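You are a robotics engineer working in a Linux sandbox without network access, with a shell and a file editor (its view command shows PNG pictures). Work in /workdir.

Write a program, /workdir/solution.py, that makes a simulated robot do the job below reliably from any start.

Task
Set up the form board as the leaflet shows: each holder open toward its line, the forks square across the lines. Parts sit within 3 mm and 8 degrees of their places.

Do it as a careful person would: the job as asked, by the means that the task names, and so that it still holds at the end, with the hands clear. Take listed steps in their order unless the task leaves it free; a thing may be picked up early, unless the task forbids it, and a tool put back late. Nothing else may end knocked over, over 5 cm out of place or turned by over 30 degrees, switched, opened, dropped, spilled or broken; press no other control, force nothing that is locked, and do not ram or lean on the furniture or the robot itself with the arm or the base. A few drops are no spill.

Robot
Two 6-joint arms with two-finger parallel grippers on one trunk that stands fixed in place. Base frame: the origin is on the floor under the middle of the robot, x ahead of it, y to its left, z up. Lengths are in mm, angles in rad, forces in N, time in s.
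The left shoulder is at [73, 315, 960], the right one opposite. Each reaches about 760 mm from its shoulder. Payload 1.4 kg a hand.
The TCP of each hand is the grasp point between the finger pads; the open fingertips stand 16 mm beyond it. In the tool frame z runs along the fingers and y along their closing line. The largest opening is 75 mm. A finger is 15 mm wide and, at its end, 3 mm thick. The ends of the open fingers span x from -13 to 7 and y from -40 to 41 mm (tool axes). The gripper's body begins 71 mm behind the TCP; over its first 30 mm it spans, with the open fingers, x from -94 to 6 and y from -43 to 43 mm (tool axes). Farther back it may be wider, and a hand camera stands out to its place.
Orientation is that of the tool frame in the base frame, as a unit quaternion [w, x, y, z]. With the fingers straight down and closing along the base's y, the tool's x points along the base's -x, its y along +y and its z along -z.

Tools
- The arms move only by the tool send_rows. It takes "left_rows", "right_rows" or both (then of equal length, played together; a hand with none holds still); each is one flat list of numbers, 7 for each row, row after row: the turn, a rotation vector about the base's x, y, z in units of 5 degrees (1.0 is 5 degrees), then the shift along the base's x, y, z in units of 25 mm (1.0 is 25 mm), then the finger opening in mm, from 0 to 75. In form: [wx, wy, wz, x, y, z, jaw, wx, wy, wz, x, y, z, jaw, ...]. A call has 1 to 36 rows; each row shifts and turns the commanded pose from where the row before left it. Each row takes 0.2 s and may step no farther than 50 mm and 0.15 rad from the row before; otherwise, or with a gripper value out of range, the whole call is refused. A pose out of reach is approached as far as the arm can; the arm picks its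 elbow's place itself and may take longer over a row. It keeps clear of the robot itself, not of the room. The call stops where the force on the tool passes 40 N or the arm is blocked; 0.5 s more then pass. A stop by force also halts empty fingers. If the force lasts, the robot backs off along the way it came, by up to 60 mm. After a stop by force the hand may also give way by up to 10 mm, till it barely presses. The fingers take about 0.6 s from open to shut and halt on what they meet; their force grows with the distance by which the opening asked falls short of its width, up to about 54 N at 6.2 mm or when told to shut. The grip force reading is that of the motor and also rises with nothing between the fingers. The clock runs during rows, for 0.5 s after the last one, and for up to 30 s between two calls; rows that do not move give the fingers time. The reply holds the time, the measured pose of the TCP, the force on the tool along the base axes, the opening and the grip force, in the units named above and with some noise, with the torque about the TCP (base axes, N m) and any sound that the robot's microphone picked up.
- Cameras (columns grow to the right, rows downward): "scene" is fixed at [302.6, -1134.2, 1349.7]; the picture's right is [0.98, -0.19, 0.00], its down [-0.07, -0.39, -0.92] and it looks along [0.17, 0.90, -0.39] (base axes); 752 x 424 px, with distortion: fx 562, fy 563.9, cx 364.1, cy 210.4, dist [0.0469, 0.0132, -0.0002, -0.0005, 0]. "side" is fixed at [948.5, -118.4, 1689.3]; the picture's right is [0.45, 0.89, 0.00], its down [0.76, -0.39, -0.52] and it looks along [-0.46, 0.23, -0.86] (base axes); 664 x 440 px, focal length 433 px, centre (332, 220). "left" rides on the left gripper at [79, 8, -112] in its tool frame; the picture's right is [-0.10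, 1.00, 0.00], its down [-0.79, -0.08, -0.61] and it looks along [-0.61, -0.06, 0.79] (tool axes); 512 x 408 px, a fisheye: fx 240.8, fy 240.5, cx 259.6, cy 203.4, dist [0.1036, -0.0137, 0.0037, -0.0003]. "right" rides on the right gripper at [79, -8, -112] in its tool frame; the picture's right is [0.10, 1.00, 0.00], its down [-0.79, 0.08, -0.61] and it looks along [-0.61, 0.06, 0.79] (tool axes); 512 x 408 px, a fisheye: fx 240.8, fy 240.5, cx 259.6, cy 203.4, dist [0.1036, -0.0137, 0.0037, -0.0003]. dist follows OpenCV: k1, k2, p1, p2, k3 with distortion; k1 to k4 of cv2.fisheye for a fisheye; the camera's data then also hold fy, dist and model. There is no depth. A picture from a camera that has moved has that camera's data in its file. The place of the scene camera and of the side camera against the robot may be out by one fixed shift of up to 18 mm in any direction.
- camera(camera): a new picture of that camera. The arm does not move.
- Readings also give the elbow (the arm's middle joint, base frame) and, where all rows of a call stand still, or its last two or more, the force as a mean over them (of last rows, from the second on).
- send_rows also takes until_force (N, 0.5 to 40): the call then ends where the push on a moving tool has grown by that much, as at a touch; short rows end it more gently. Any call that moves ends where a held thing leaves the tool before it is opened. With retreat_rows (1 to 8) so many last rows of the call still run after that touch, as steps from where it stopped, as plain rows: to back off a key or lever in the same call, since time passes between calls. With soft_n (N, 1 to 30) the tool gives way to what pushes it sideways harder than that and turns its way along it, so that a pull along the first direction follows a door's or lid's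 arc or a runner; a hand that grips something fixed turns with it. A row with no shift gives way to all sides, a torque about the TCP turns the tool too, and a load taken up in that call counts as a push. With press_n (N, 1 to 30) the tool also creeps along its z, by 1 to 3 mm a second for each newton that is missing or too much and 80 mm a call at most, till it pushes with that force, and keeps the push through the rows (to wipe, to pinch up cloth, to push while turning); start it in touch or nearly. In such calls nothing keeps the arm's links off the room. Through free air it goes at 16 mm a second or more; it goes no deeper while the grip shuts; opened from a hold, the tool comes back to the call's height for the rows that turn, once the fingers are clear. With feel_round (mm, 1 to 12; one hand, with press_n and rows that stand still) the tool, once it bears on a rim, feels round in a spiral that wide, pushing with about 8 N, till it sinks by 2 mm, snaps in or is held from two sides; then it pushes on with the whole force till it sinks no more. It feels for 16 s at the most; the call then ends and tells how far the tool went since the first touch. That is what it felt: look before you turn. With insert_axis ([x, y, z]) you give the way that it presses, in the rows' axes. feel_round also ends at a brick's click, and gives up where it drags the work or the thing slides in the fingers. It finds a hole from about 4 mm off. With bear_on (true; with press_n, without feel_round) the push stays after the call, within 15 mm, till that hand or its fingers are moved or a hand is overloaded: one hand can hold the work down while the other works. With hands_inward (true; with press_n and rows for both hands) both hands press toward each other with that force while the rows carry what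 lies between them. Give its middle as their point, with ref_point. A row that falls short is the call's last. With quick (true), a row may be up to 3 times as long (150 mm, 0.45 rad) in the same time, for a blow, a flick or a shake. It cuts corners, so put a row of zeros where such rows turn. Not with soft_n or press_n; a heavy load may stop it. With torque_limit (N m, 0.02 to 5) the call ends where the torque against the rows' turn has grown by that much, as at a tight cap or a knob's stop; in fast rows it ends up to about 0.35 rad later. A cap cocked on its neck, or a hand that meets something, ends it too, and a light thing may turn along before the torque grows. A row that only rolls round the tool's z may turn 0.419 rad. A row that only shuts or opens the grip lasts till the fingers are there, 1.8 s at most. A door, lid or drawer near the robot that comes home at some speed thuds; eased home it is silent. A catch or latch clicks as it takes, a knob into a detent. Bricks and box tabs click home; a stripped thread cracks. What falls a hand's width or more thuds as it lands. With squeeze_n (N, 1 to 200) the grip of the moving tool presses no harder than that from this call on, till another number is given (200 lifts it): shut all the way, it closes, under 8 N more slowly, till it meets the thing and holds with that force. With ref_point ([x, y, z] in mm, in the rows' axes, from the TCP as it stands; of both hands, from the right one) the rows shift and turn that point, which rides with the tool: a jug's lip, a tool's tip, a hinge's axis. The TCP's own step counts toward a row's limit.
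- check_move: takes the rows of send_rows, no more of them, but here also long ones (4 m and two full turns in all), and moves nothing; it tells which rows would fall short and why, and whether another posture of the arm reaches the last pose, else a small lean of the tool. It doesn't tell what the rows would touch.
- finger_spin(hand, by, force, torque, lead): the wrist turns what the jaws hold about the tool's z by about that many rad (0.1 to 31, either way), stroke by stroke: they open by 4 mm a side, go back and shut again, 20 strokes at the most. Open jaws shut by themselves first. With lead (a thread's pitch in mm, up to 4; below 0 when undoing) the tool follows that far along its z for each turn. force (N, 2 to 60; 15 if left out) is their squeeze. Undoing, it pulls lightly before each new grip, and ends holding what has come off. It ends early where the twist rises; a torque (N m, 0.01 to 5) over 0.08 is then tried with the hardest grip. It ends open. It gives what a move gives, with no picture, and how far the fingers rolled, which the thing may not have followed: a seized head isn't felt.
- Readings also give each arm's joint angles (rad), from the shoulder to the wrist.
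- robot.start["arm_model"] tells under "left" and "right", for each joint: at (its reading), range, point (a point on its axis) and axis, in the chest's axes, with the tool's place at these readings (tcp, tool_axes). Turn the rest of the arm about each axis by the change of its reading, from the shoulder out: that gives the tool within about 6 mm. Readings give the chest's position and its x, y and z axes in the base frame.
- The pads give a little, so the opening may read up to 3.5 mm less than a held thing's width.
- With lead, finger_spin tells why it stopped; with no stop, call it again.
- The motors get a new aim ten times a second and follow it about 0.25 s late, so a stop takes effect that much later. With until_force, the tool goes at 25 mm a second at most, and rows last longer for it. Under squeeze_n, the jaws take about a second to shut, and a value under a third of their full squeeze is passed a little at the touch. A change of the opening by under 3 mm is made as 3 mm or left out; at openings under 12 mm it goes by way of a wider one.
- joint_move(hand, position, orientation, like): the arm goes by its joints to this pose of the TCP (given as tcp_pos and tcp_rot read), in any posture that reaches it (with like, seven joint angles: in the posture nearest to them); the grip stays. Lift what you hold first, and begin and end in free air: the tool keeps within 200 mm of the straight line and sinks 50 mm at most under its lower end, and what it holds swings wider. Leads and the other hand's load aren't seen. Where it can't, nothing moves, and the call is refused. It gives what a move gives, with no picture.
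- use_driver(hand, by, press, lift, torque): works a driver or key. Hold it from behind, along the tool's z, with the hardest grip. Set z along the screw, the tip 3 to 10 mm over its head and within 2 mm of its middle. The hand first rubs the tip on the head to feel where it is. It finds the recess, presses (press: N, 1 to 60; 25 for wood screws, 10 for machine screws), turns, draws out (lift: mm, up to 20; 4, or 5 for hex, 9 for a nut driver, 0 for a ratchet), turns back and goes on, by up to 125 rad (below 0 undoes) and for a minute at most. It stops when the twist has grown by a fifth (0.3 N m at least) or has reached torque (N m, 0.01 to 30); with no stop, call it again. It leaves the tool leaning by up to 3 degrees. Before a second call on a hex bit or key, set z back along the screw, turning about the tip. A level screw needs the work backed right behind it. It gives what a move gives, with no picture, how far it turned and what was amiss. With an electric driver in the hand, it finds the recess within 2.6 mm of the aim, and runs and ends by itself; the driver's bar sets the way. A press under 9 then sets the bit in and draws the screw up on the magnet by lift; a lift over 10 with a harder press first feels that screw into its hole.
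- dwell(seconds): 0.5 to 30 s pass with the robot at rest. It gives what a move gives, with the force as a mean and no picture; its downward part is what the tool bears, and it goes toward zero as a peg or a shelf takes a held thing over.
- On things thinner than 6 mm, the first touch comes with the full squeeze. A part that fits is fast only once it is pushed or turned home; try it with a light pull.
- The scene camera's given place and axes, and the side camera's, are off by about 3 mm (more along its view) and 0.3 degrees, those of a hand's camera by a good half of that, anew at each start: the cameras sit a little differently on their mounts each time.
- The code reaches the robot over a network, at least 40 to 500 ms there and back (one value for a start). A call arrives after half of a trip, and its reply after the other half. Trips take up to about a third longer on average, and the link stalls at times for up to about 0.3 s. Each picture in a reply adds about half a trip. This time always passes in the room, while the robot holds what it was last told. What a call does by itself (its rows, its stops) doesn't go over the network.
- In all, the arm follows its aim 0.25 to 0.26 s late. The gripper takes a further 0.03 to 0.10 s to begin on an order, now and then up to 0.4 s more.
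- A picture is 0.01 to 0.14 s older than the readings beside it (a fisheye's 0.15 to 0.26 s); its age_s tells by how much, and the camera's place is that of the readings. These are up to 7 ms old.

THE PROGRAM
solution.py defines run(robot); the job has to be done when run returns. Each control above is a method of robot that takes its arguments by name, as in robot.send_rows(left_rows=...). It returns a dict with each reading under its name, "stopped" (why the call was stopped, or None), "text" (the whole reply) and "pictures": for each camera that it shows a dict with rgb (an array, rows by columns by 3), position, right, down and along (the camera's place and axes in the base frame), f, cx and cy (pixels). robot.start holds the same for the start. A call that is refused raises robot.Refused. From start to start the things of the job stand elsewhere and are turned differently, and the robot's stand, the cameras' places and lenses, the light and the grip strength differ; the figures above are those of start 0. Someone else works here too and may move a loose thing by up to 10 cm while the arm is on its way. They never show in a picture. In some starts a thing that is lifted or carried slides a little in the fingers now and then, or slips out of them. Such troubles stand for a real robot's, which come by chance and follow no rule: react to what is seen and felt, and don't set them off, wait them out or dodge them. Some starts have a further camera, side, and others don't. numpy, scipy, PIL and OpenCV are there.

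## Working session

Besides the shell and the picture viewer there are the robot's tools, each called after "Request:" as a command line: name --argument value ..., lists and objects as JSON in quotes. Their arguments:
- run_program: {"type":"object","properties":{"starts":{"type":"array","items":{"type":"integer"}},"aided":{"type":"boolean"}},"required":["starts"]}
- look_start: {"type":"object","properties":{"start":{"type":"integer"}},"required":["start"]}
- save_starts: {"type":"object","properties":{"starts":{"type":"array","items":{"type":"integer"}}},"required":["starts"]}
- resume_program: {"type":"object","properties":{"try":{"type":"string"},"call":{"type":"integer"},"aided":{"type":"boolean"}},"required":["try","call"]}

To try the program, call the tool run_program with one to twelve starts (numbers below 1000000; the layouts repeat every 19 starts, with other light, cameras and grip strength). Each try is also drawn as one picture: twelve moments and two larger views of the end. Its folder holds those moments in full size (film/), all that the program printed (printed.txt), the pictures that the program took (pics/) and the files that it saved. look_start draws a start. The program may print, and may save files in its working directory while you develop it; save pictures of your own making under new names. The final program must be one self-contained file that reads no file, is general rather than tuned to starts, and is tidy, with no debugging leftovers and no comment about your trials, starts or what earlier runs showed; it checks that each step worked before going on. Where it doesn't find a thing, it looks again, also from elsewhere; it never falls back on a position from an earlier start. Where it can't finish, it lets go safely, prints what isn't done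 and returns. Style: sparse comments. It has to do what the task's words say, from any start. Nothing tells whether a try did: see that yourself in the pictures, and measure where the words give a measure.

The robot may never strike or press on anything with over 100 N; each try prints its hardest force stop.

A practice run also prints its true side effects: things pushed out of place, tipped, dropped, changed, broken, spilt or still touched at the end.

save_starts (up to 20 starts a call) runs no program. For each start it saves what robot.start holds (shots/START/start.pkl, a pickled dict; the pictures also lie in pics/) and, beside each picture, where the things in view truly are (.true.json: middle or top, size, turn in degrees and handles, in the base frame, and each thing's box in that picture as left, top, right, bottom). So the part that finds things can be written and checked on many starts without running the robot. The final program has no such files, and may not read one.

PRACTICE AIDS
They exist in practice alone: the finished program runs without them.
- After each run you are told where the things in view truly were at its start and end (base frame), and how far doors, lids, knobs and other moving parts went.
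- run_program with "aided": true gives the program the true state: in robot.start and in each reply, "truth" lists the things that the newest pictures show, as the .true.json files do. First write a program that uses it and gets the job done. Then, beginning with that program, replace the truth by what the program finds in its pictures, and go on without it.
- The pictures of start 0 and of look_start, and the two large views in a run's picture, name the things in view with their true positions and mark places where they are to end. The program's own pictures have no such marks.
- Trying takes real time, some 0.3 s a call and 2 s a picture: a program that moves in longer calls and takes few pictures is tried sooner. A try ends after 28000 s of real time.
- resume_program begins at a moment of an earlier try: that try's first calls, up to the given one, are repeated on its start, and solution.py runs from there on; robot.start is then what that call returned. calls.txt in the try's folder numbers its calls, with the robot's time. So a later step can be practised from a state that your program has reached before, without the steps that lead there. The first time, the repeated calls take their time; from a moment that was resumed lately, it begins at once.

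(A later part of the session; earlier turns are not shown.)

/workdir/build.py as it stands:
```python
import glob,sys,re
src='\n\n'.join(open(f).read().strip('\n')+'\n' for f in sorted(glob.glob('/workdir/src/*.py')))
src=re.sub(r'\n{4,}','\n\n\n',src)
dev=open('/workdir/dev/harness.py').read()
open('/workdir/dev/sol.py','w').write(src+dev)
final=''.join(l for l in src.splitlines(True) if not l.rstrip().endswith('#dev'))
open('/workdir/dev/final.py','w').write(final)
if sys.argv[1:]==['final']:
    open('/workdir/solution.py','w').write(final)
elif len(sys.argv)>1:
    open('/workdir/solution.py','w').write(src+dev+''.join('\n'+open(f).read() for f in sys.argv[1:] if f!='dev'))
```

```bash
cd /workdir && python3 build.py dev && cd dev && python3 lint.py; cat harness.py | head -120
```

```text
never read: []
undefined self top
[]
['        self.ink = np.log(rgb.min(2) + 8)', '        paper = np.minimum(a, b)[np.arange(len(k)), k] > np.log(0.45 * self.white)', '        image = np.log(cut(self.image) + 40)', '            return match([patch], tool @ poses, coarse) - 0.03 * np.log1p(norm(change(poses, H, covariance)) ** 2 / 2)'] 2537


# ---- development harness
import pickle as _pk, time as _time, sys as _sys
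np.set_printoptions(precision=2, suppress=True, linewidth=190)
class Recorder:
    def __init__(s, robot):
        s.robot=robot; s.start=robot.start; s.Refused=robot.Refused; s.f=open('calls.pkl','wb'); s.put('start',{},robot.start); s.n=0; s.truth=None; s.clock=0
    def put(s,name,kw,r):
        r=dict(r)
        if 'pictures' in r:
            r['pictures']={k:dict(p,rgb=cv2.imencode('.png',p['rgb'])[1]) for k,p in r['pictures'].items()}
        _pk.dump((name,kw,r),s.f); s.f.flush()
    def log(s,*a): print('[%d]'%s.n,*a,file=_LOG[0],flush=True)
    def __getattr__(s,name):
        def call(**kw):
            r=getattr(s.robot,name)(**kw)
            if name=='check_move': r=dict(r,truth=s.truth)
            s.put(name,kw,r); s.n+=1; s.last=r; s.truth=r.get('truth'); s.clock=r.get('clock',s.clock); return r
        return call
def load_calls(d):
    out=[];f=open(d+'/calls.pkl','rb')
    while True:
        try: n,kw,r=_pk.load(f)
        except (EOFError,_pk.UnpicklingError): return out
        for p in r.get('pictures',{}).values(): p['rgb']=cv2.imdecode(p['rgb'],1)
        out.append((n,kw,r))
class Replay:
    class Refused(Exception): pass
    class End(BaseException): pass
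    def log(s,*a): pass
    def __init__(s,d): s.calls=load_calls(d); s.start=s.calls[0][2]; s.n=0; s.truth=None; s.clock=0
    def __getattr__(s,name):
        def call(**kw):
            s.n+=1
            if s.n>=len(s.calls) or s.calls[s.n][0]!=name: raise s.End(f'{s.n} {name}')
            s.last=s.calls[s.n][2]; s.truth=s.last.get('truth'); s.clock=s.last.get('clock',s.clock); return s.last
        return call
def true_board(start):
    f=min(tuple(t['centre']) for t in start['truth'] if t['name']=='routing fork');return np.array([f[0]-25,f[1]-308,760.])
def aimed(arm,p,tilt=0,roll=0,side=0):
    r=arm.root(arm.x)[:3,3];a=np.arctan2(p[1]-r[1],p[0]-r[0])
    return pose(rot([0,0,a])@rot([0,-rad(tilt),0])@rot([rad(side),0,0])@rot([0,0,rad(roll)])@FINGERS_DOWN,p)
def true_parts(tr):
    B=true_board({'truth':tr}) if not isinstance(tr,tuple) else tr[1]
    if isinstance(tr,tuple): tr=tr[0]
    out=[]
    for t in tr:
        m={'clip':NEST,'guid':POST,'conn':HOLDER,'rout':FORK}.get(t['name'][:4])
        if m is not None: out.append((m,np.array(t['centre'])-B,t))
    return out
def compare(parts,TP,quiet=False):
    out=[]
    for p in parts:
        c=carry(p.T,p.model.middle);m,ct,t=min((x for x in TP if x[0] is p.model),key=lambda x:norm(x[1]-c))
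        tilt=np.degrees(angle(p.T[:3,2],UP));yaw=np.degrees(np.arctan2(p.T[1,0],p.T[0,0]))
        dy={HOLDER:(yaw-t['yaw'])%360-180,FORK:(yaw-t['yaw'])%180-90}.get(m,0)
        bad=norm(c-ct)>3 or abs(tilt-t['tilt'])>5 or (abs(dy)>5 and t['tilt']<60)
        out.append((norm(c-ct),tilt-t['tilt'],bad))
        if bad or not quiet: print('%-6s'%p.colour,ct.astype(int),'err',(c-ct).round(1),'tilt %.0f/%d dyaw %.0f'%(tilt,t['tilt'],dy),np.array(p.fit[2:]),'BAD' if bad else '')
    return np.array(out)
def iter_calls(d):
    f=open(d+'/calls.pkl','rb');n,kw,r=_pk.load(f)
    for p in r.get('pictures',{}).values(): p['rgb']=cv2.imdecode(p['rgb'],1)
    yield n,kw,r
def dump_scene(w,f='scene.pkl'):
    _pk.dump(dict(arms=[(a.x,a.root_guess) for a in w.arms],leaflet=w.leaflet,parts=[(p.colour,tuple(p.fit)) for p in w.parts]),open(f,'wb'))
def overlay(v,items,centre,half=45,s=4,pts=None):
    uv=v.project(np.asarray(centre,float));x,y=np.clip(np.rint(uv).astype(int),-100,600)
    im=np.pad(v.rgb,((300,300),(300,300),(0,0)))[y+300-half:y+300+half,x+300-half:x+300+half]
    im=cv2.resize(np.clip(255*(im/255)**.75,0,255).astype(np.uint8),None,fx=s,fy=s,interpolation=cv2.INTER_CUBIC)
    def put(P,c):
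        for p in (v.project(P)-(x-half,y-half)+.5)*s-.5: cv2.circle(im,(int(round(p[0]*4)),int(round(p[1]*4))),2,c,-1,cv2.LINE_AA,2)
    for m,T in items: put(carry(T,m.outline(carry(inv(T),v.T[:3,3])).points),(0,255,255))
    if pts is not None: put(pts,(255,0,255))
    return im[::-1,::-1]
_LOG=[None]
def _log(s,*a):
    if _LOG[0] is not None: print('[%d]'%getattr(s.robot,'n',0),*[x.round(2) if isinstance(x,np.ndarray) else x for x in a],file=_LOG[0],flush=True)
def _truth_err(s,m,T):
    tr=getattr(s.robot,'truth',None)
    if not tr: return ''
    c=carry(T,m.middle);L=[x for x in true_parts((tr,true_board(s.robot.start))) if x[0] is m and norm(x[1]-c)<40]
    if not L: return 'no truth'
    _,ct,t=min(L,key=lambda x:norm(x[1]-c));yaw=np.degrees(np.arctan2(T[1,0],T[0,0]))
    return 'err %s tilt %.0f/%.0f dyaw %.1f'%((c-ct).round(1),np.degrees(angle(T[:3,2],UP)),t['tilt'],{HOLDER:(yaw-t['yaw'])%360-180,FORK:(yaw-t['yaw'])%180-90}.get(m,0))
def _crop(s,v,m,T,tag):
    if _LOG[0] is None: return
    import os;os.makedirs('crops',exist_ok=True)
    cv2.imwrite('crops/%04d_%s.jpg'%(s.robot.n,tag),overlay(v,[(m,T)],carry(T,m.middle),64,2)[...,::-1])
def _log_part(s,tag,p):
    s.log(tag,p.colour,p.centre.round(1),'tilt %.0f yaw %.1f'%(np.degrees(angle(p.T[:3,2],UP)),np.degrees(np.arctan2(p.T[1,0],p.T[0,0]))),np.array(p.fit[2:]),_truth_err(s,p.model,p.T),'SITS' if any(sits(p,*x) for x in PLACES) else '')
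    _crop(s,s.views[-1],p.model,p.T,tag[:3])
def _log_hold(s,v,patch,H,when,slid,gain):
    h=s.hold;m=h.part.model;T=v.tool@h.H
    d=lambda A:np.r_[np.degrees(rotvec(A[:3,:3]@H[:3,:3].T))[1],(carry(A,m.centre)-carry(H,m.centre))[[0,2]]].round(1)
    s.log('hold',when,'w %.1f'%h.arm.width,'SLID' if np.allclose(h.H,slid) else 'stay',d(h.H),'alt',d(slid),'gain %.2f of %.2f'%(gain,match([patch],T[None])[0]),'' if v.placed else 'noreg',_truth_err(s,m,T))
    _crop(s,v,m,T,'hold')
def _log_step(s,colour,goal,st):
    if st is None: return s.log('=== NO STEP',colour,[(p.centre.astype(int).tolist(),len(s.picks(p,s.ground(p)))) for p in s.loose(colour)])
    s.log('===',st.part.colour,st.part.centre.astype(int),'tilt %.0f'%np.degrees(angle(st.part.T[:3,2],UP)),st.arm.name,'cost %.1f'%st.cost,'tool tilt %.0f'%np.degrees(np.arccos(-st.pick[2,2])),'grasp at',carry(st.grasp,PAD_MIDDLE).round(),'dir',st.grasp[:3,2].round(1),'y',st.grasp[:3,1].round(),'DIRECT' if st.target is goal else 'CLEAR' if goal is None else 'RELAY',st.target[:3,3].round(),'t %.0f cpu %.0f'%(getattr(s.robot,'clock',0),_time.process_time()))
def _log_stock(s):
    s.log('stock',len(s.parts),{c:s.missing(c) for c in STOCK if s.missing(c)},'open',len(s.open_places()),'leaflet',None if s.leaflet is None else s.leaflet[:2,3].round(),'views',len(s.views))
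    for p in s.parts: s.log('   ',p.colour,p.centre.round(1),'tilt %.0f yaw %.1f'%(np.degrees(angle(p.T[:3,2],UP)),np.degrees(np.arctan2(p.T[1,0],p.T[0,0]))),np.array(p.fit[2:]))
def _log_view(s,v):
    if _LOG[0] is None: return
    if not hasattr(s,'_vf'): s._vf=open('views.pkl','wb')
    h=s.hold
    _pk.dump(dict(n=s.robot.n,arm=v.arm.name,T=v.T,mount=v.mount,jaw=v.jaw,cov=v.covariance,placed=v.placed,white=np.median(v.arm.whites,0) if v.arm.whites else None,balls=v.balls,
        parts=[(p.colour,p.T,tuple(p.fit[2:])) for p in s.parts if p.T is not None],hold=h and (h.part.colour,h.H),leaflet=s.leaflet,x=v.arm.x,root=v.arm.root(v.arm.x),truth=getattr(s.robot,'truth',None)),s._vf);s._vf.flush()
Workplace.log_view=_log_view
Workplace.log,Workplace.log_part,Workplace.log_hold,Workplace.log_step,Workplace.log_stock=_log,_log_part,_log_hold,_log_step,_log_stock
_run=run
def run(robot):
    import traceback
    _LOG[0]=open('log.txt','w');robot=Recorder(robot)
    try: _run(robot)
    except Exception: traceback.print_exc(file=_LOG[0]);print(traceback.format_exc()[-300:])
    if 'truth' in robot.start:
        tr=robot.camera(camera='scene')['truth'];TP=true_parts((tr,true_board(robot.start)));worst=[0,0];bad=[]
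```

Request:
run_program --starts '[310,311,312,313,314,315]' --aided true

```text
start 310: the program ran to its end; ended at 980 s after 538 calls; force stops 0; side effects: none; picture: runs/040_start310/film.png
truly, at the start (base frame, mm): clip nest middle [483.0, 359.0, 762.0], turned 35.0 degrees; clip nest middle [315.0, 343.0, 762.0], turned 17.0 degrees; guide post middle [518.0, 155.0, 776.0], turned 127.0 degrees; guide post middle [627.0, 129.0, 776.0], turned 33.0 degrees; guide post middle [655.0, 229.0, 776.0], turned 3.0 degrees; guide post middle [398.0, 173.0, 760.0], turned 8.0 degrees; routing fork middle [485.0, 262.0, 783.0], turned -90.0 degrees; routing fork middle [485.0, 208.0, 783.0], turned -90.0 degrees; routing fork middle [535.0, 262.0, 783.0], turned -90.0 degrees; routing fork middle [535.0, 208.0, 783.0], turned -90.0 degrees; routing fork middle [585.0, 262.0, 783.0], turned -90.0 degrees; connector holder middle [635.0, -460.0, 762.0], turned 114.0 degrees; connector holder middle [470.0, -547.0, 762.0], turned -100.0 degrees; connector holder middle [555.0, -564.0, 762.0], turned 18.0 degrees; connector holder middle [567.0, -362.0, 768.0], turned 117.0 degrees
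truly, at the end (base frame, mm): clip nest middle [370.0, -248.0, 768.0], turned 27.0 degrees; clip nest middle [460.0, -78.0, 768.0], turned 36.0 degrees; guide post middle [489.0, -208.0, 782.0], turned 149.0 degrees; guide post middle [433.0, -112.0, 782.0], turned 5.0 degrees; guide post middle [405.0, -161.0, 782.0], turned -77.0 degrees; guide post middle [485.0, -6.0, 782.0], turned 160.0 degrees; routing fork middle [460.0, 40.0, 783.0], turned -90.0 degrees; routing fork middle [495.0, -255.0, 783.0], turned 135.0 degrees; routing fork middle [460.0, -174.0, 783.0], turned 90.0 degrees; routing fork middle [526.0, -30.0, 783.0], turned 0.0 degrees; routing fork middle [370.0, -205.0, 783.0], turned -90.0 degrees; connector holder middle [460.0, 101.0, 768.0], turned 90.0 degrees; connector holder middle [578.0, -30.0, 768.0], turned 0.0 degrees; connector holder middle [370.0, -301.0, 768.0], turned -90.0 degrees; connector holder middle [540.0, -300.0, 768.0], turned -45.0 degrees
VERDICT ok [1.02 0.  ]
calls 538 clock 979.4 cpu 120

start 311: the program ran to its end; ended at 1113 s after 597 calls; force stops 0; side effects: none; picture: runs/040_start311/film.png
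truly, at the start (base frame, mm): clip nest middle [278.0, 274.0, 762.0], turned 99.0 degrees; clip nest middle [412.0, 159.0, 762.0], turned -125.0 degrees; guide post middle [549.0, 362.0, 777.0], turned -169.0 degrees; guide post middle [532.0, 304.0, 776.0], turned 106.0 degrees; guide post middle [296.0, 124.0, 776.0], turned -132.0 degrees; guide post middle [628.0, 119.0, 776.0], turned 146.0 degrees; routing fork middle [485.0, 262.0, 783.0], turned -90.0 degrees; routing fork middle [485.0, 208.0, 783.0], turned -90.0 degrees; routing fork middle [535.0, 262.0, 783.0], turned -90.0 degrees; routing fork middle [535.0, 208.0, 783.0], turned -90.0 degrees; routing fork middle [585.0, 262.0, 783.0], turned -90.0 degrees; connector holder middle [260.0, -359.0, 758.0], turned 127.0 degrees; connector holder middle [545.0, -527.0, 762.0], turned -60.0 degrees; connector holder middle [276.0, -234.0, 758.0], turned -30.0 degrees; connector holder middle [653.0, -316.0, 758.0], turned 105.0 degrees
truly, at the end (base frame, mm): clip nest middle [460.0, -78.0, 768.0], turned 105.0 degrees; clip nest middle [370.0, -248.0, 768.0], turned 103.0 degrees; guide post middle [485.0, -6.0, 782.0], turned -70.0 degrees; guide post middle [433.0, -112.0, 782.0], turned -151.0 degrees; guide post middle [489.0, -208.0, 782.0], turned -177.0 degrees; guide post middle [405.0, -161.0, 782.0], turned 102.0 degrees; routing fork middle [460.0, -175.0, 783.0], turned -90.0 degrees; routing fork middle [495.0, -255.0, 783.0], turned -45.0 degrees; routing fork middle [460.0, 40.0, 783.0], turned -90.0 degrees; routing fork middle [526.0, -30.0, 783.0], turned -180.0 degrees; routing fork middle [370.0, -205.0, 783.0], turned -90.0 degrees; connector holder middle [460.0, 100.0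, 768.0], turned 90.0 degrees; connector holder middle [578.0, -30.0, 768.0], turned 0.0 degrees; connector holder middle [370.0, -302.0, 768.0], turned -90.0 degrees; connector holder middle [540.0, -300.0, 768.0], turned -44.0 degrees
VERDICT ok [0.4 1. ]
calls 597 clock 1112.4 cpu 134

start 312: the program ran to its end; ended at 838 s after 479 calls; force stops 0; side effects: none; picture: runs/040_start312/film.png
truly, at the start (base frame, mm): clip nest middle [270.0, 357.0, 752.0], turned 60.0 degrees; clip nest middle [462.0, 210.0, 762.0], turned 157.0 degrees; guide post middle [546.0, 209.0, 776.0], turned 25.0 degrees; guide post middle [594.0, 343.0, 780.0], turned 175.0 degrees; guide post middle [336.0, 211.0, 777.0], turned -75.0 degrees; guide post middle [663.0, 186.0, 776.0], turned 157.0 degrees; routing fork middle [485.0, 312.0, 783.0], turned -90.0 degrees; routing fork middle [485.0, 258.0, 783.0], turned -90.0 degrees; routing fork middle [535.0, 312.0, 783.0], turned -90.0 degrees; routing fork middle [535.0, 258.0, 783.0], turned -90.0 degrees; routing fork middle [585.0, 312.0, 783.0], turned -90.0 degrees; connector holder middle [616.0, -437.0, 762.0], turned -3.0 degrees; connector holder middle [387.0, -309.0, 768.0], turned 35.0 degrees; connector holder middle [458.0, -459.0, 762.0], turned -178.0 degrees; connector holder middle [510.0, -310.0, 767.0], turned 78.0 degrees
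truly, at the end (base frame, mm): clip nest middle [370.0, -198.0, 768.0], turned -150.0 degrees; clip nest middle [460.0, -28.0, 768.0], turned 76.0 degrees; guide post middle [485.0, 44.0, 782.0], turned -157.0 degrees; guide post middle [433.0, -62.0, 782.0], turned -86.0 degrees; guide post middle [489.0, -158.0, 782.0], turned -157.0 degrees; guide post middle [405.0, -111.0, 782.0], turned 159.0 degrees; routing fork middle [460.0, 90.0, 783.0], turned -90.0 degrees; routing fork middle [495.0, -205.0, 783.0], turned -45.0 degrees; routing fork middle [460.0, -125.0, 783.0], turned -90.0 degrees; routing fork middle [526.0, 20.0, 783.0], turned -1.0 degrees; routing fork middle [370.0, -155.0, 783.0], turned -90.0 degrees; connector holder middle [460.0, 150.0, 768.0], turned 90.0 degrees; connector holder middle [578.0, 20.0, 768.0], turned 0.0 degrees; connector holder middle [370.0, -252.0, 768.0], turned -90.0 degrees; connector holder middle [540.0, -250.0, 768.0], turned -45.0 degrees
VERDICT ok [0.4 1. ]
calls 479 clock 838.2 cpu 105

start 313: the program ran to its end; ended at 956 s after 533 calls; force stops 0; side effects: none; picture: runs/040_start313/film.png
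truly, at the start (base frame, mm): clip nest middle [570.0, 224.0, 762.0], turned 67.0 degrees; clip nest middle [246.0, 124.0, 762.0], turned -111.0 degrees; guide post middle [274.0, 327.0, 776.0], turned -34.0 degrees; guide post middle [336.0, 346.0, 776.0], turned -152.0 degrees; guide post middle [467.0, 369.0, 776.0], turned -86.0 degrees; guide post middle [578.0, -58.0, 776.0], turned -129.0 degrees; routing fork middle [435.0, 262.0, 783.0], turned -90.0 degrees; routing fork middle [435.0, 208.0, 783.0], turned -90.0 degrees; routing fork middle [485.0, 262.0, 783.0], turned -90.0 degrees; routing fork middle [485.0, 208.0, 783.0], turned -90.0 degrees; routing fork middle [535.0, 262.0, 783.0], turned -90.0 degrees; connector holder middle [609.0, -310.0, 758.0], turned -109.0 degrees; connector holder middle [700.0, -377.0, 762.0], turned -82.0 degrees; connector holder middle [251.0, -497.0, 762.0], turned 158.0 degrees; connector holder middle [361.0, -359.0, 758.0], turned -2.0 degrees
truly, at the end (base frame, mm): clip nest middle [410.0, -78.0, 768.0], turned 40.0 degrees; clip nest middle [320.0, -248.0, 768.0], turned -121.0 degrees; guide post middle [435.0, -6.0, 782.0], turned 140.0 degrees; guide post middle [383.0, -112.0, 782.0], turned -77.0 degrees; guide post middle [355.0, -161.0, 782.0], turned -11.0 degrees; guide post middle [439.0, -208.0, 782.0], turned 138.0 degrees; routing fork middle [410.0, 40.0, 783.0], turned -90.0 degrees; routing fork middle [410.0, -175.0, 783.0], turned -90.0 degrees; routing fork middle [445.0, -255.0, 783.0], turned -46.0 degrees; routing fork middle [320.0, -205.0, 783.0], turned -90.0 degrees; routing fork middle [476.0, -30.0, 783.0], turned -180.0 degrees; connector holder middle [410.0, 100.0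, 768.0], turned 90.0 degrees; connector holder middle [528.0, -30.0, 768.0], turned 0.0 degrees; connector holder middle [320.0, -302.0, 768.0], turned -90.0 degrees; connector holder middle [490.0, -300.0, 768.0], turned -45.0 degrees
VERDICT ok [0.4 1. ]
calls 533 clock 955.5 cpu 134

start 314: the program ran to its end; ended at 1016 s after 554 calls; force stops 0; side effects: none; picture: runs/040_start314/film.png
truly, at the start (base frame, mm): clip nest middle [282.0, 276.0, 762.0], turned 14.0 degrees; clip nest middle [511.0, 395.0, 762.0], turned 45.0 degrees; guide post middle [270.0, 156.0, 776.0], turned 149.0 degrees; guide post middle [679.0, 268.0, 776.0], turned 110.0 degrees; guide post middle [274.0, 105.0, 776.0], turned -171.0 degrees; guide post middle [634.0, 369.0, 776.0], turned -135.0 degrees; routing fork middle [485.0, 312.0, 783.0], turned -90.0 degrees; routing fork middle [485.0, 258.0, 783.0], turned -90.0 degrees; routing fork middle [535.0, 312.0, 783.0], turned -90.0 degrees; routing fork middle [535.0, 258.0, 783.0], turned -90.0 degrees; routing fork middle [585.0, 312.0, 783.0], turned -90.0 degrees; connector holder middle [596.0, -463.0, 762.0], turned 171.0 degrees; connector holder middle [400.0, -513.0, 762.0], turned -123.0 degrees; connector holder middle [278.0, -294.0, 758.0], turned -110.0 degrees; connector holder middle [311.0, -454.0, 758.0], turned -14.0 degrees
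truly, at the end (base frame, mm): clip nest middle [460.0, -28.0, 768.0], turned -173.0 degrees; clip nest middle [370.0, -198.0, 768.0], turned -66.0 degrees; guide post middle [485.0, 44.0, 782.0], turned 175.0 degrees; guide post middle [405.0, -111.0, 782.0], turned 88.0 degrees; guide post middle [489.0, -158.0, 782.0], turned 145.0 degrees; guide post middle [433.0, -62.0, 782.0], turned -55.0 degrees; routing fork middle [460.0, 90.0, 783.0], turned -90.0 degrees; routing fork middle [495.0, -205.0, 783.0], turned -45.0 degrees; routing fork middle [460.0, -125.0, 783.0], turned -90.0 degrees; routing fork middle [526.0, 20.0, 783.0], turned -1.0 degrees; routing fork middle [370.0, -155.0, 783.0], turned -89.0 degrees; connector holder middle [460.0, 150.0, 768.0], turned 89.0 degrees; connector holder middle [578.0, 20.0, 768.0], turned 1.0 degrees; connector holder middle [370.0, -252.0, 768.0], turned -90.0 degrees; connector holder middle [540.0, -250.0, 768.0], turned -45.0 degrees
VERDICT ok [0.4 1. ]
calls 554 clock 1015.5 cpu 120

start 315: the program ran to its end; ended at 1203 s after 700 calls; force stops 0; side effects: none; picture: runs/040_start315/film.png
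truly, at the start (base frame, mm): clip nest middle [454.0, 416.0, 762.0], turned -32.0 degrees; clip nest middle [370.0, 150.0, 762.0], turned -167.0 degrees; guide post middle [531.0, 419.0, 776.0], turned 56.0 degrees; guide post middle [422.0, 364.0, 776.0], turned 169.0 degrees; guide post middle [510.0, 208.0, 776.0], turned -47.0 degrees; guide post middle [382.0, 251.0, 776.0], turned 98.0 degrees; routing fork middle [585.0, 312.0, 783.0], turned -90.0 degrees; routing fork middle [585.0, 258.0, 783.0], turned -90.0 degrees; routing fork middle [635.0, 312.0, 783.0], turned -90.0 degrees; routing fork middle [635.0, 258.0, 783.0], turned -90.0 degrees; routing fork middle [685.0, 312.0, 783.0], turned -90.0 degrees; connector holder middle [381.0, -306.0, 762.0], turned 53.0 degrees; connector holder middle [510.0, -317.0, 763.0], turned -23.0 degrees; connector holder middle [761.0, -109.0, 758.0], turned -97.0 degrees; connector holder middle [377.0, -222.0, 758.0], turned -36.0 degrees
truly, at the end (base frame, mm): clip nest middle [470.0, -198.0, 768.0], turned -32.0 degrees; clip nest middle [560.0, -28.0, 768.0], turned -166.0 degrees; guide post middle [533.0, -62.0, 782.0], turned -65.0 degrees; guide post middle [585.0, 44.0, 782.0], turned -75.0 degrees; guide post middle [505.0, -111.0, 782.0], turned -101.0 degrees; guide post middle [589.0, -158.0, 782.0], turned 106.0 degrees; routing fork middle [626.0, 20.0, 783.0], turned 0.0 degrees; routing fork middle [595.0, -205.0, 783.0], turned -46.0 degrees; routing fork middle [560.0, 90.0, 783.0], turned -90.0 degrees; routing fork middle [470.0, -155.0, 783.0], turned -89.0 degrees; routing fork middle [560.0, -125.0, 783.0], turned -90.0 degrees; connector holder middle [560.0, 150.0, 768.0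], turned 90.0 degrees; connector holder middle [678.0, 20.0, 768.0], turned -1.0 degrees; connector holder middle [470.0, -252.0, 768.0], turned -90.0 degrees; connector holder middle [640.0, -250.0, 768.0], turned -45.0 degrees
VERDICT ok [0.4 1. ]
calls 700 clock 1203.0 cpu 151
```

```bash
cd /workdir && cat dev/ev.sh && dev/ev.sh 040 2>&1 | cut -c1-220 | head -70
```

```text
#!/bin/bash
# notable events of a batch
for d in /workdir/runs/$1_*; do echo "## $(basename $d) layout $(( ${d##*start} % 19 )) steps $(grep -c '===' $d/log.txt)"; grep -E "DRAG|BARRED|ASTRAY|NO STEP|TROUBLE|no way|no room|replanned|SLID|missed|pushed|CLEAR|VERDICT|Error|stock [0-9]+ \{'" $d/log.txt | sed -E 's/ +/ /g' | cut -c1-${3:-150} | head -${2:-14}; done
## 040_start310 layout 6 steps 19
VERDICT ok [1.02 0. ]
## 040_start311 layout 7 steps 21
[144] hold carried w 45.4 SLID [ 2. 1.5 10.3] alt [ 2. 1.5 10.3] gain 0.51 of 1.18 err [-0.6 0.1 -1.7] tilt 2/2 dyaw -0.9
[424] hold missed w 13.0 stay [ 0. -0.4 0.5] alt [ 3.2 -0.7 1. ] gain 0.02 of 0.27 err [0.1 0.6 0.4] tilt 2/2 dyaw 0.1
VERDICT ok [0.4 1. ]
## 040_start312 layout 8 steps 18
VERDICT ok [0.4 1. ]
## 040_start313 layout 9 steps 22
[530] stock 16 {'blue': -1} open 0 leaflet [232. 32.] views 45
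VERDICT ok [0.4 1. ]
## 040_start314 layout 10 steps 20
VERDICT ok [0.4 1. ]
## 040_start315 layout 11 steps 26
[55] stock 14 {'black': 1} open 15 leaflet [232. 31.] views 18
[151] no way to the place [inf]
[151] replanned [88.09 46.91 14. ] 12.622671538724287
[166] === NO STEP blue [([88, 45, 25], 2)]
[192] === DRAG yellow [204.57 -60.1 -1.97] [-26.6 -88.19 0. ] [ -0.14 0.66 0.74 198.78 0.97 -0.04 0.22 -51.21 0.18 0.75 -0.64 27.76]
[217] === DRAG yellow [ 183.14 -141.9 -2.52] [ -5.14 -109.47 0. ] [ -0.13 0.7 0.7 176.23 0.99 0.05 0.13 -131.46 0.06 0.72 -0.7 28.15]
VERDICT ok [0.4 1. ]
```

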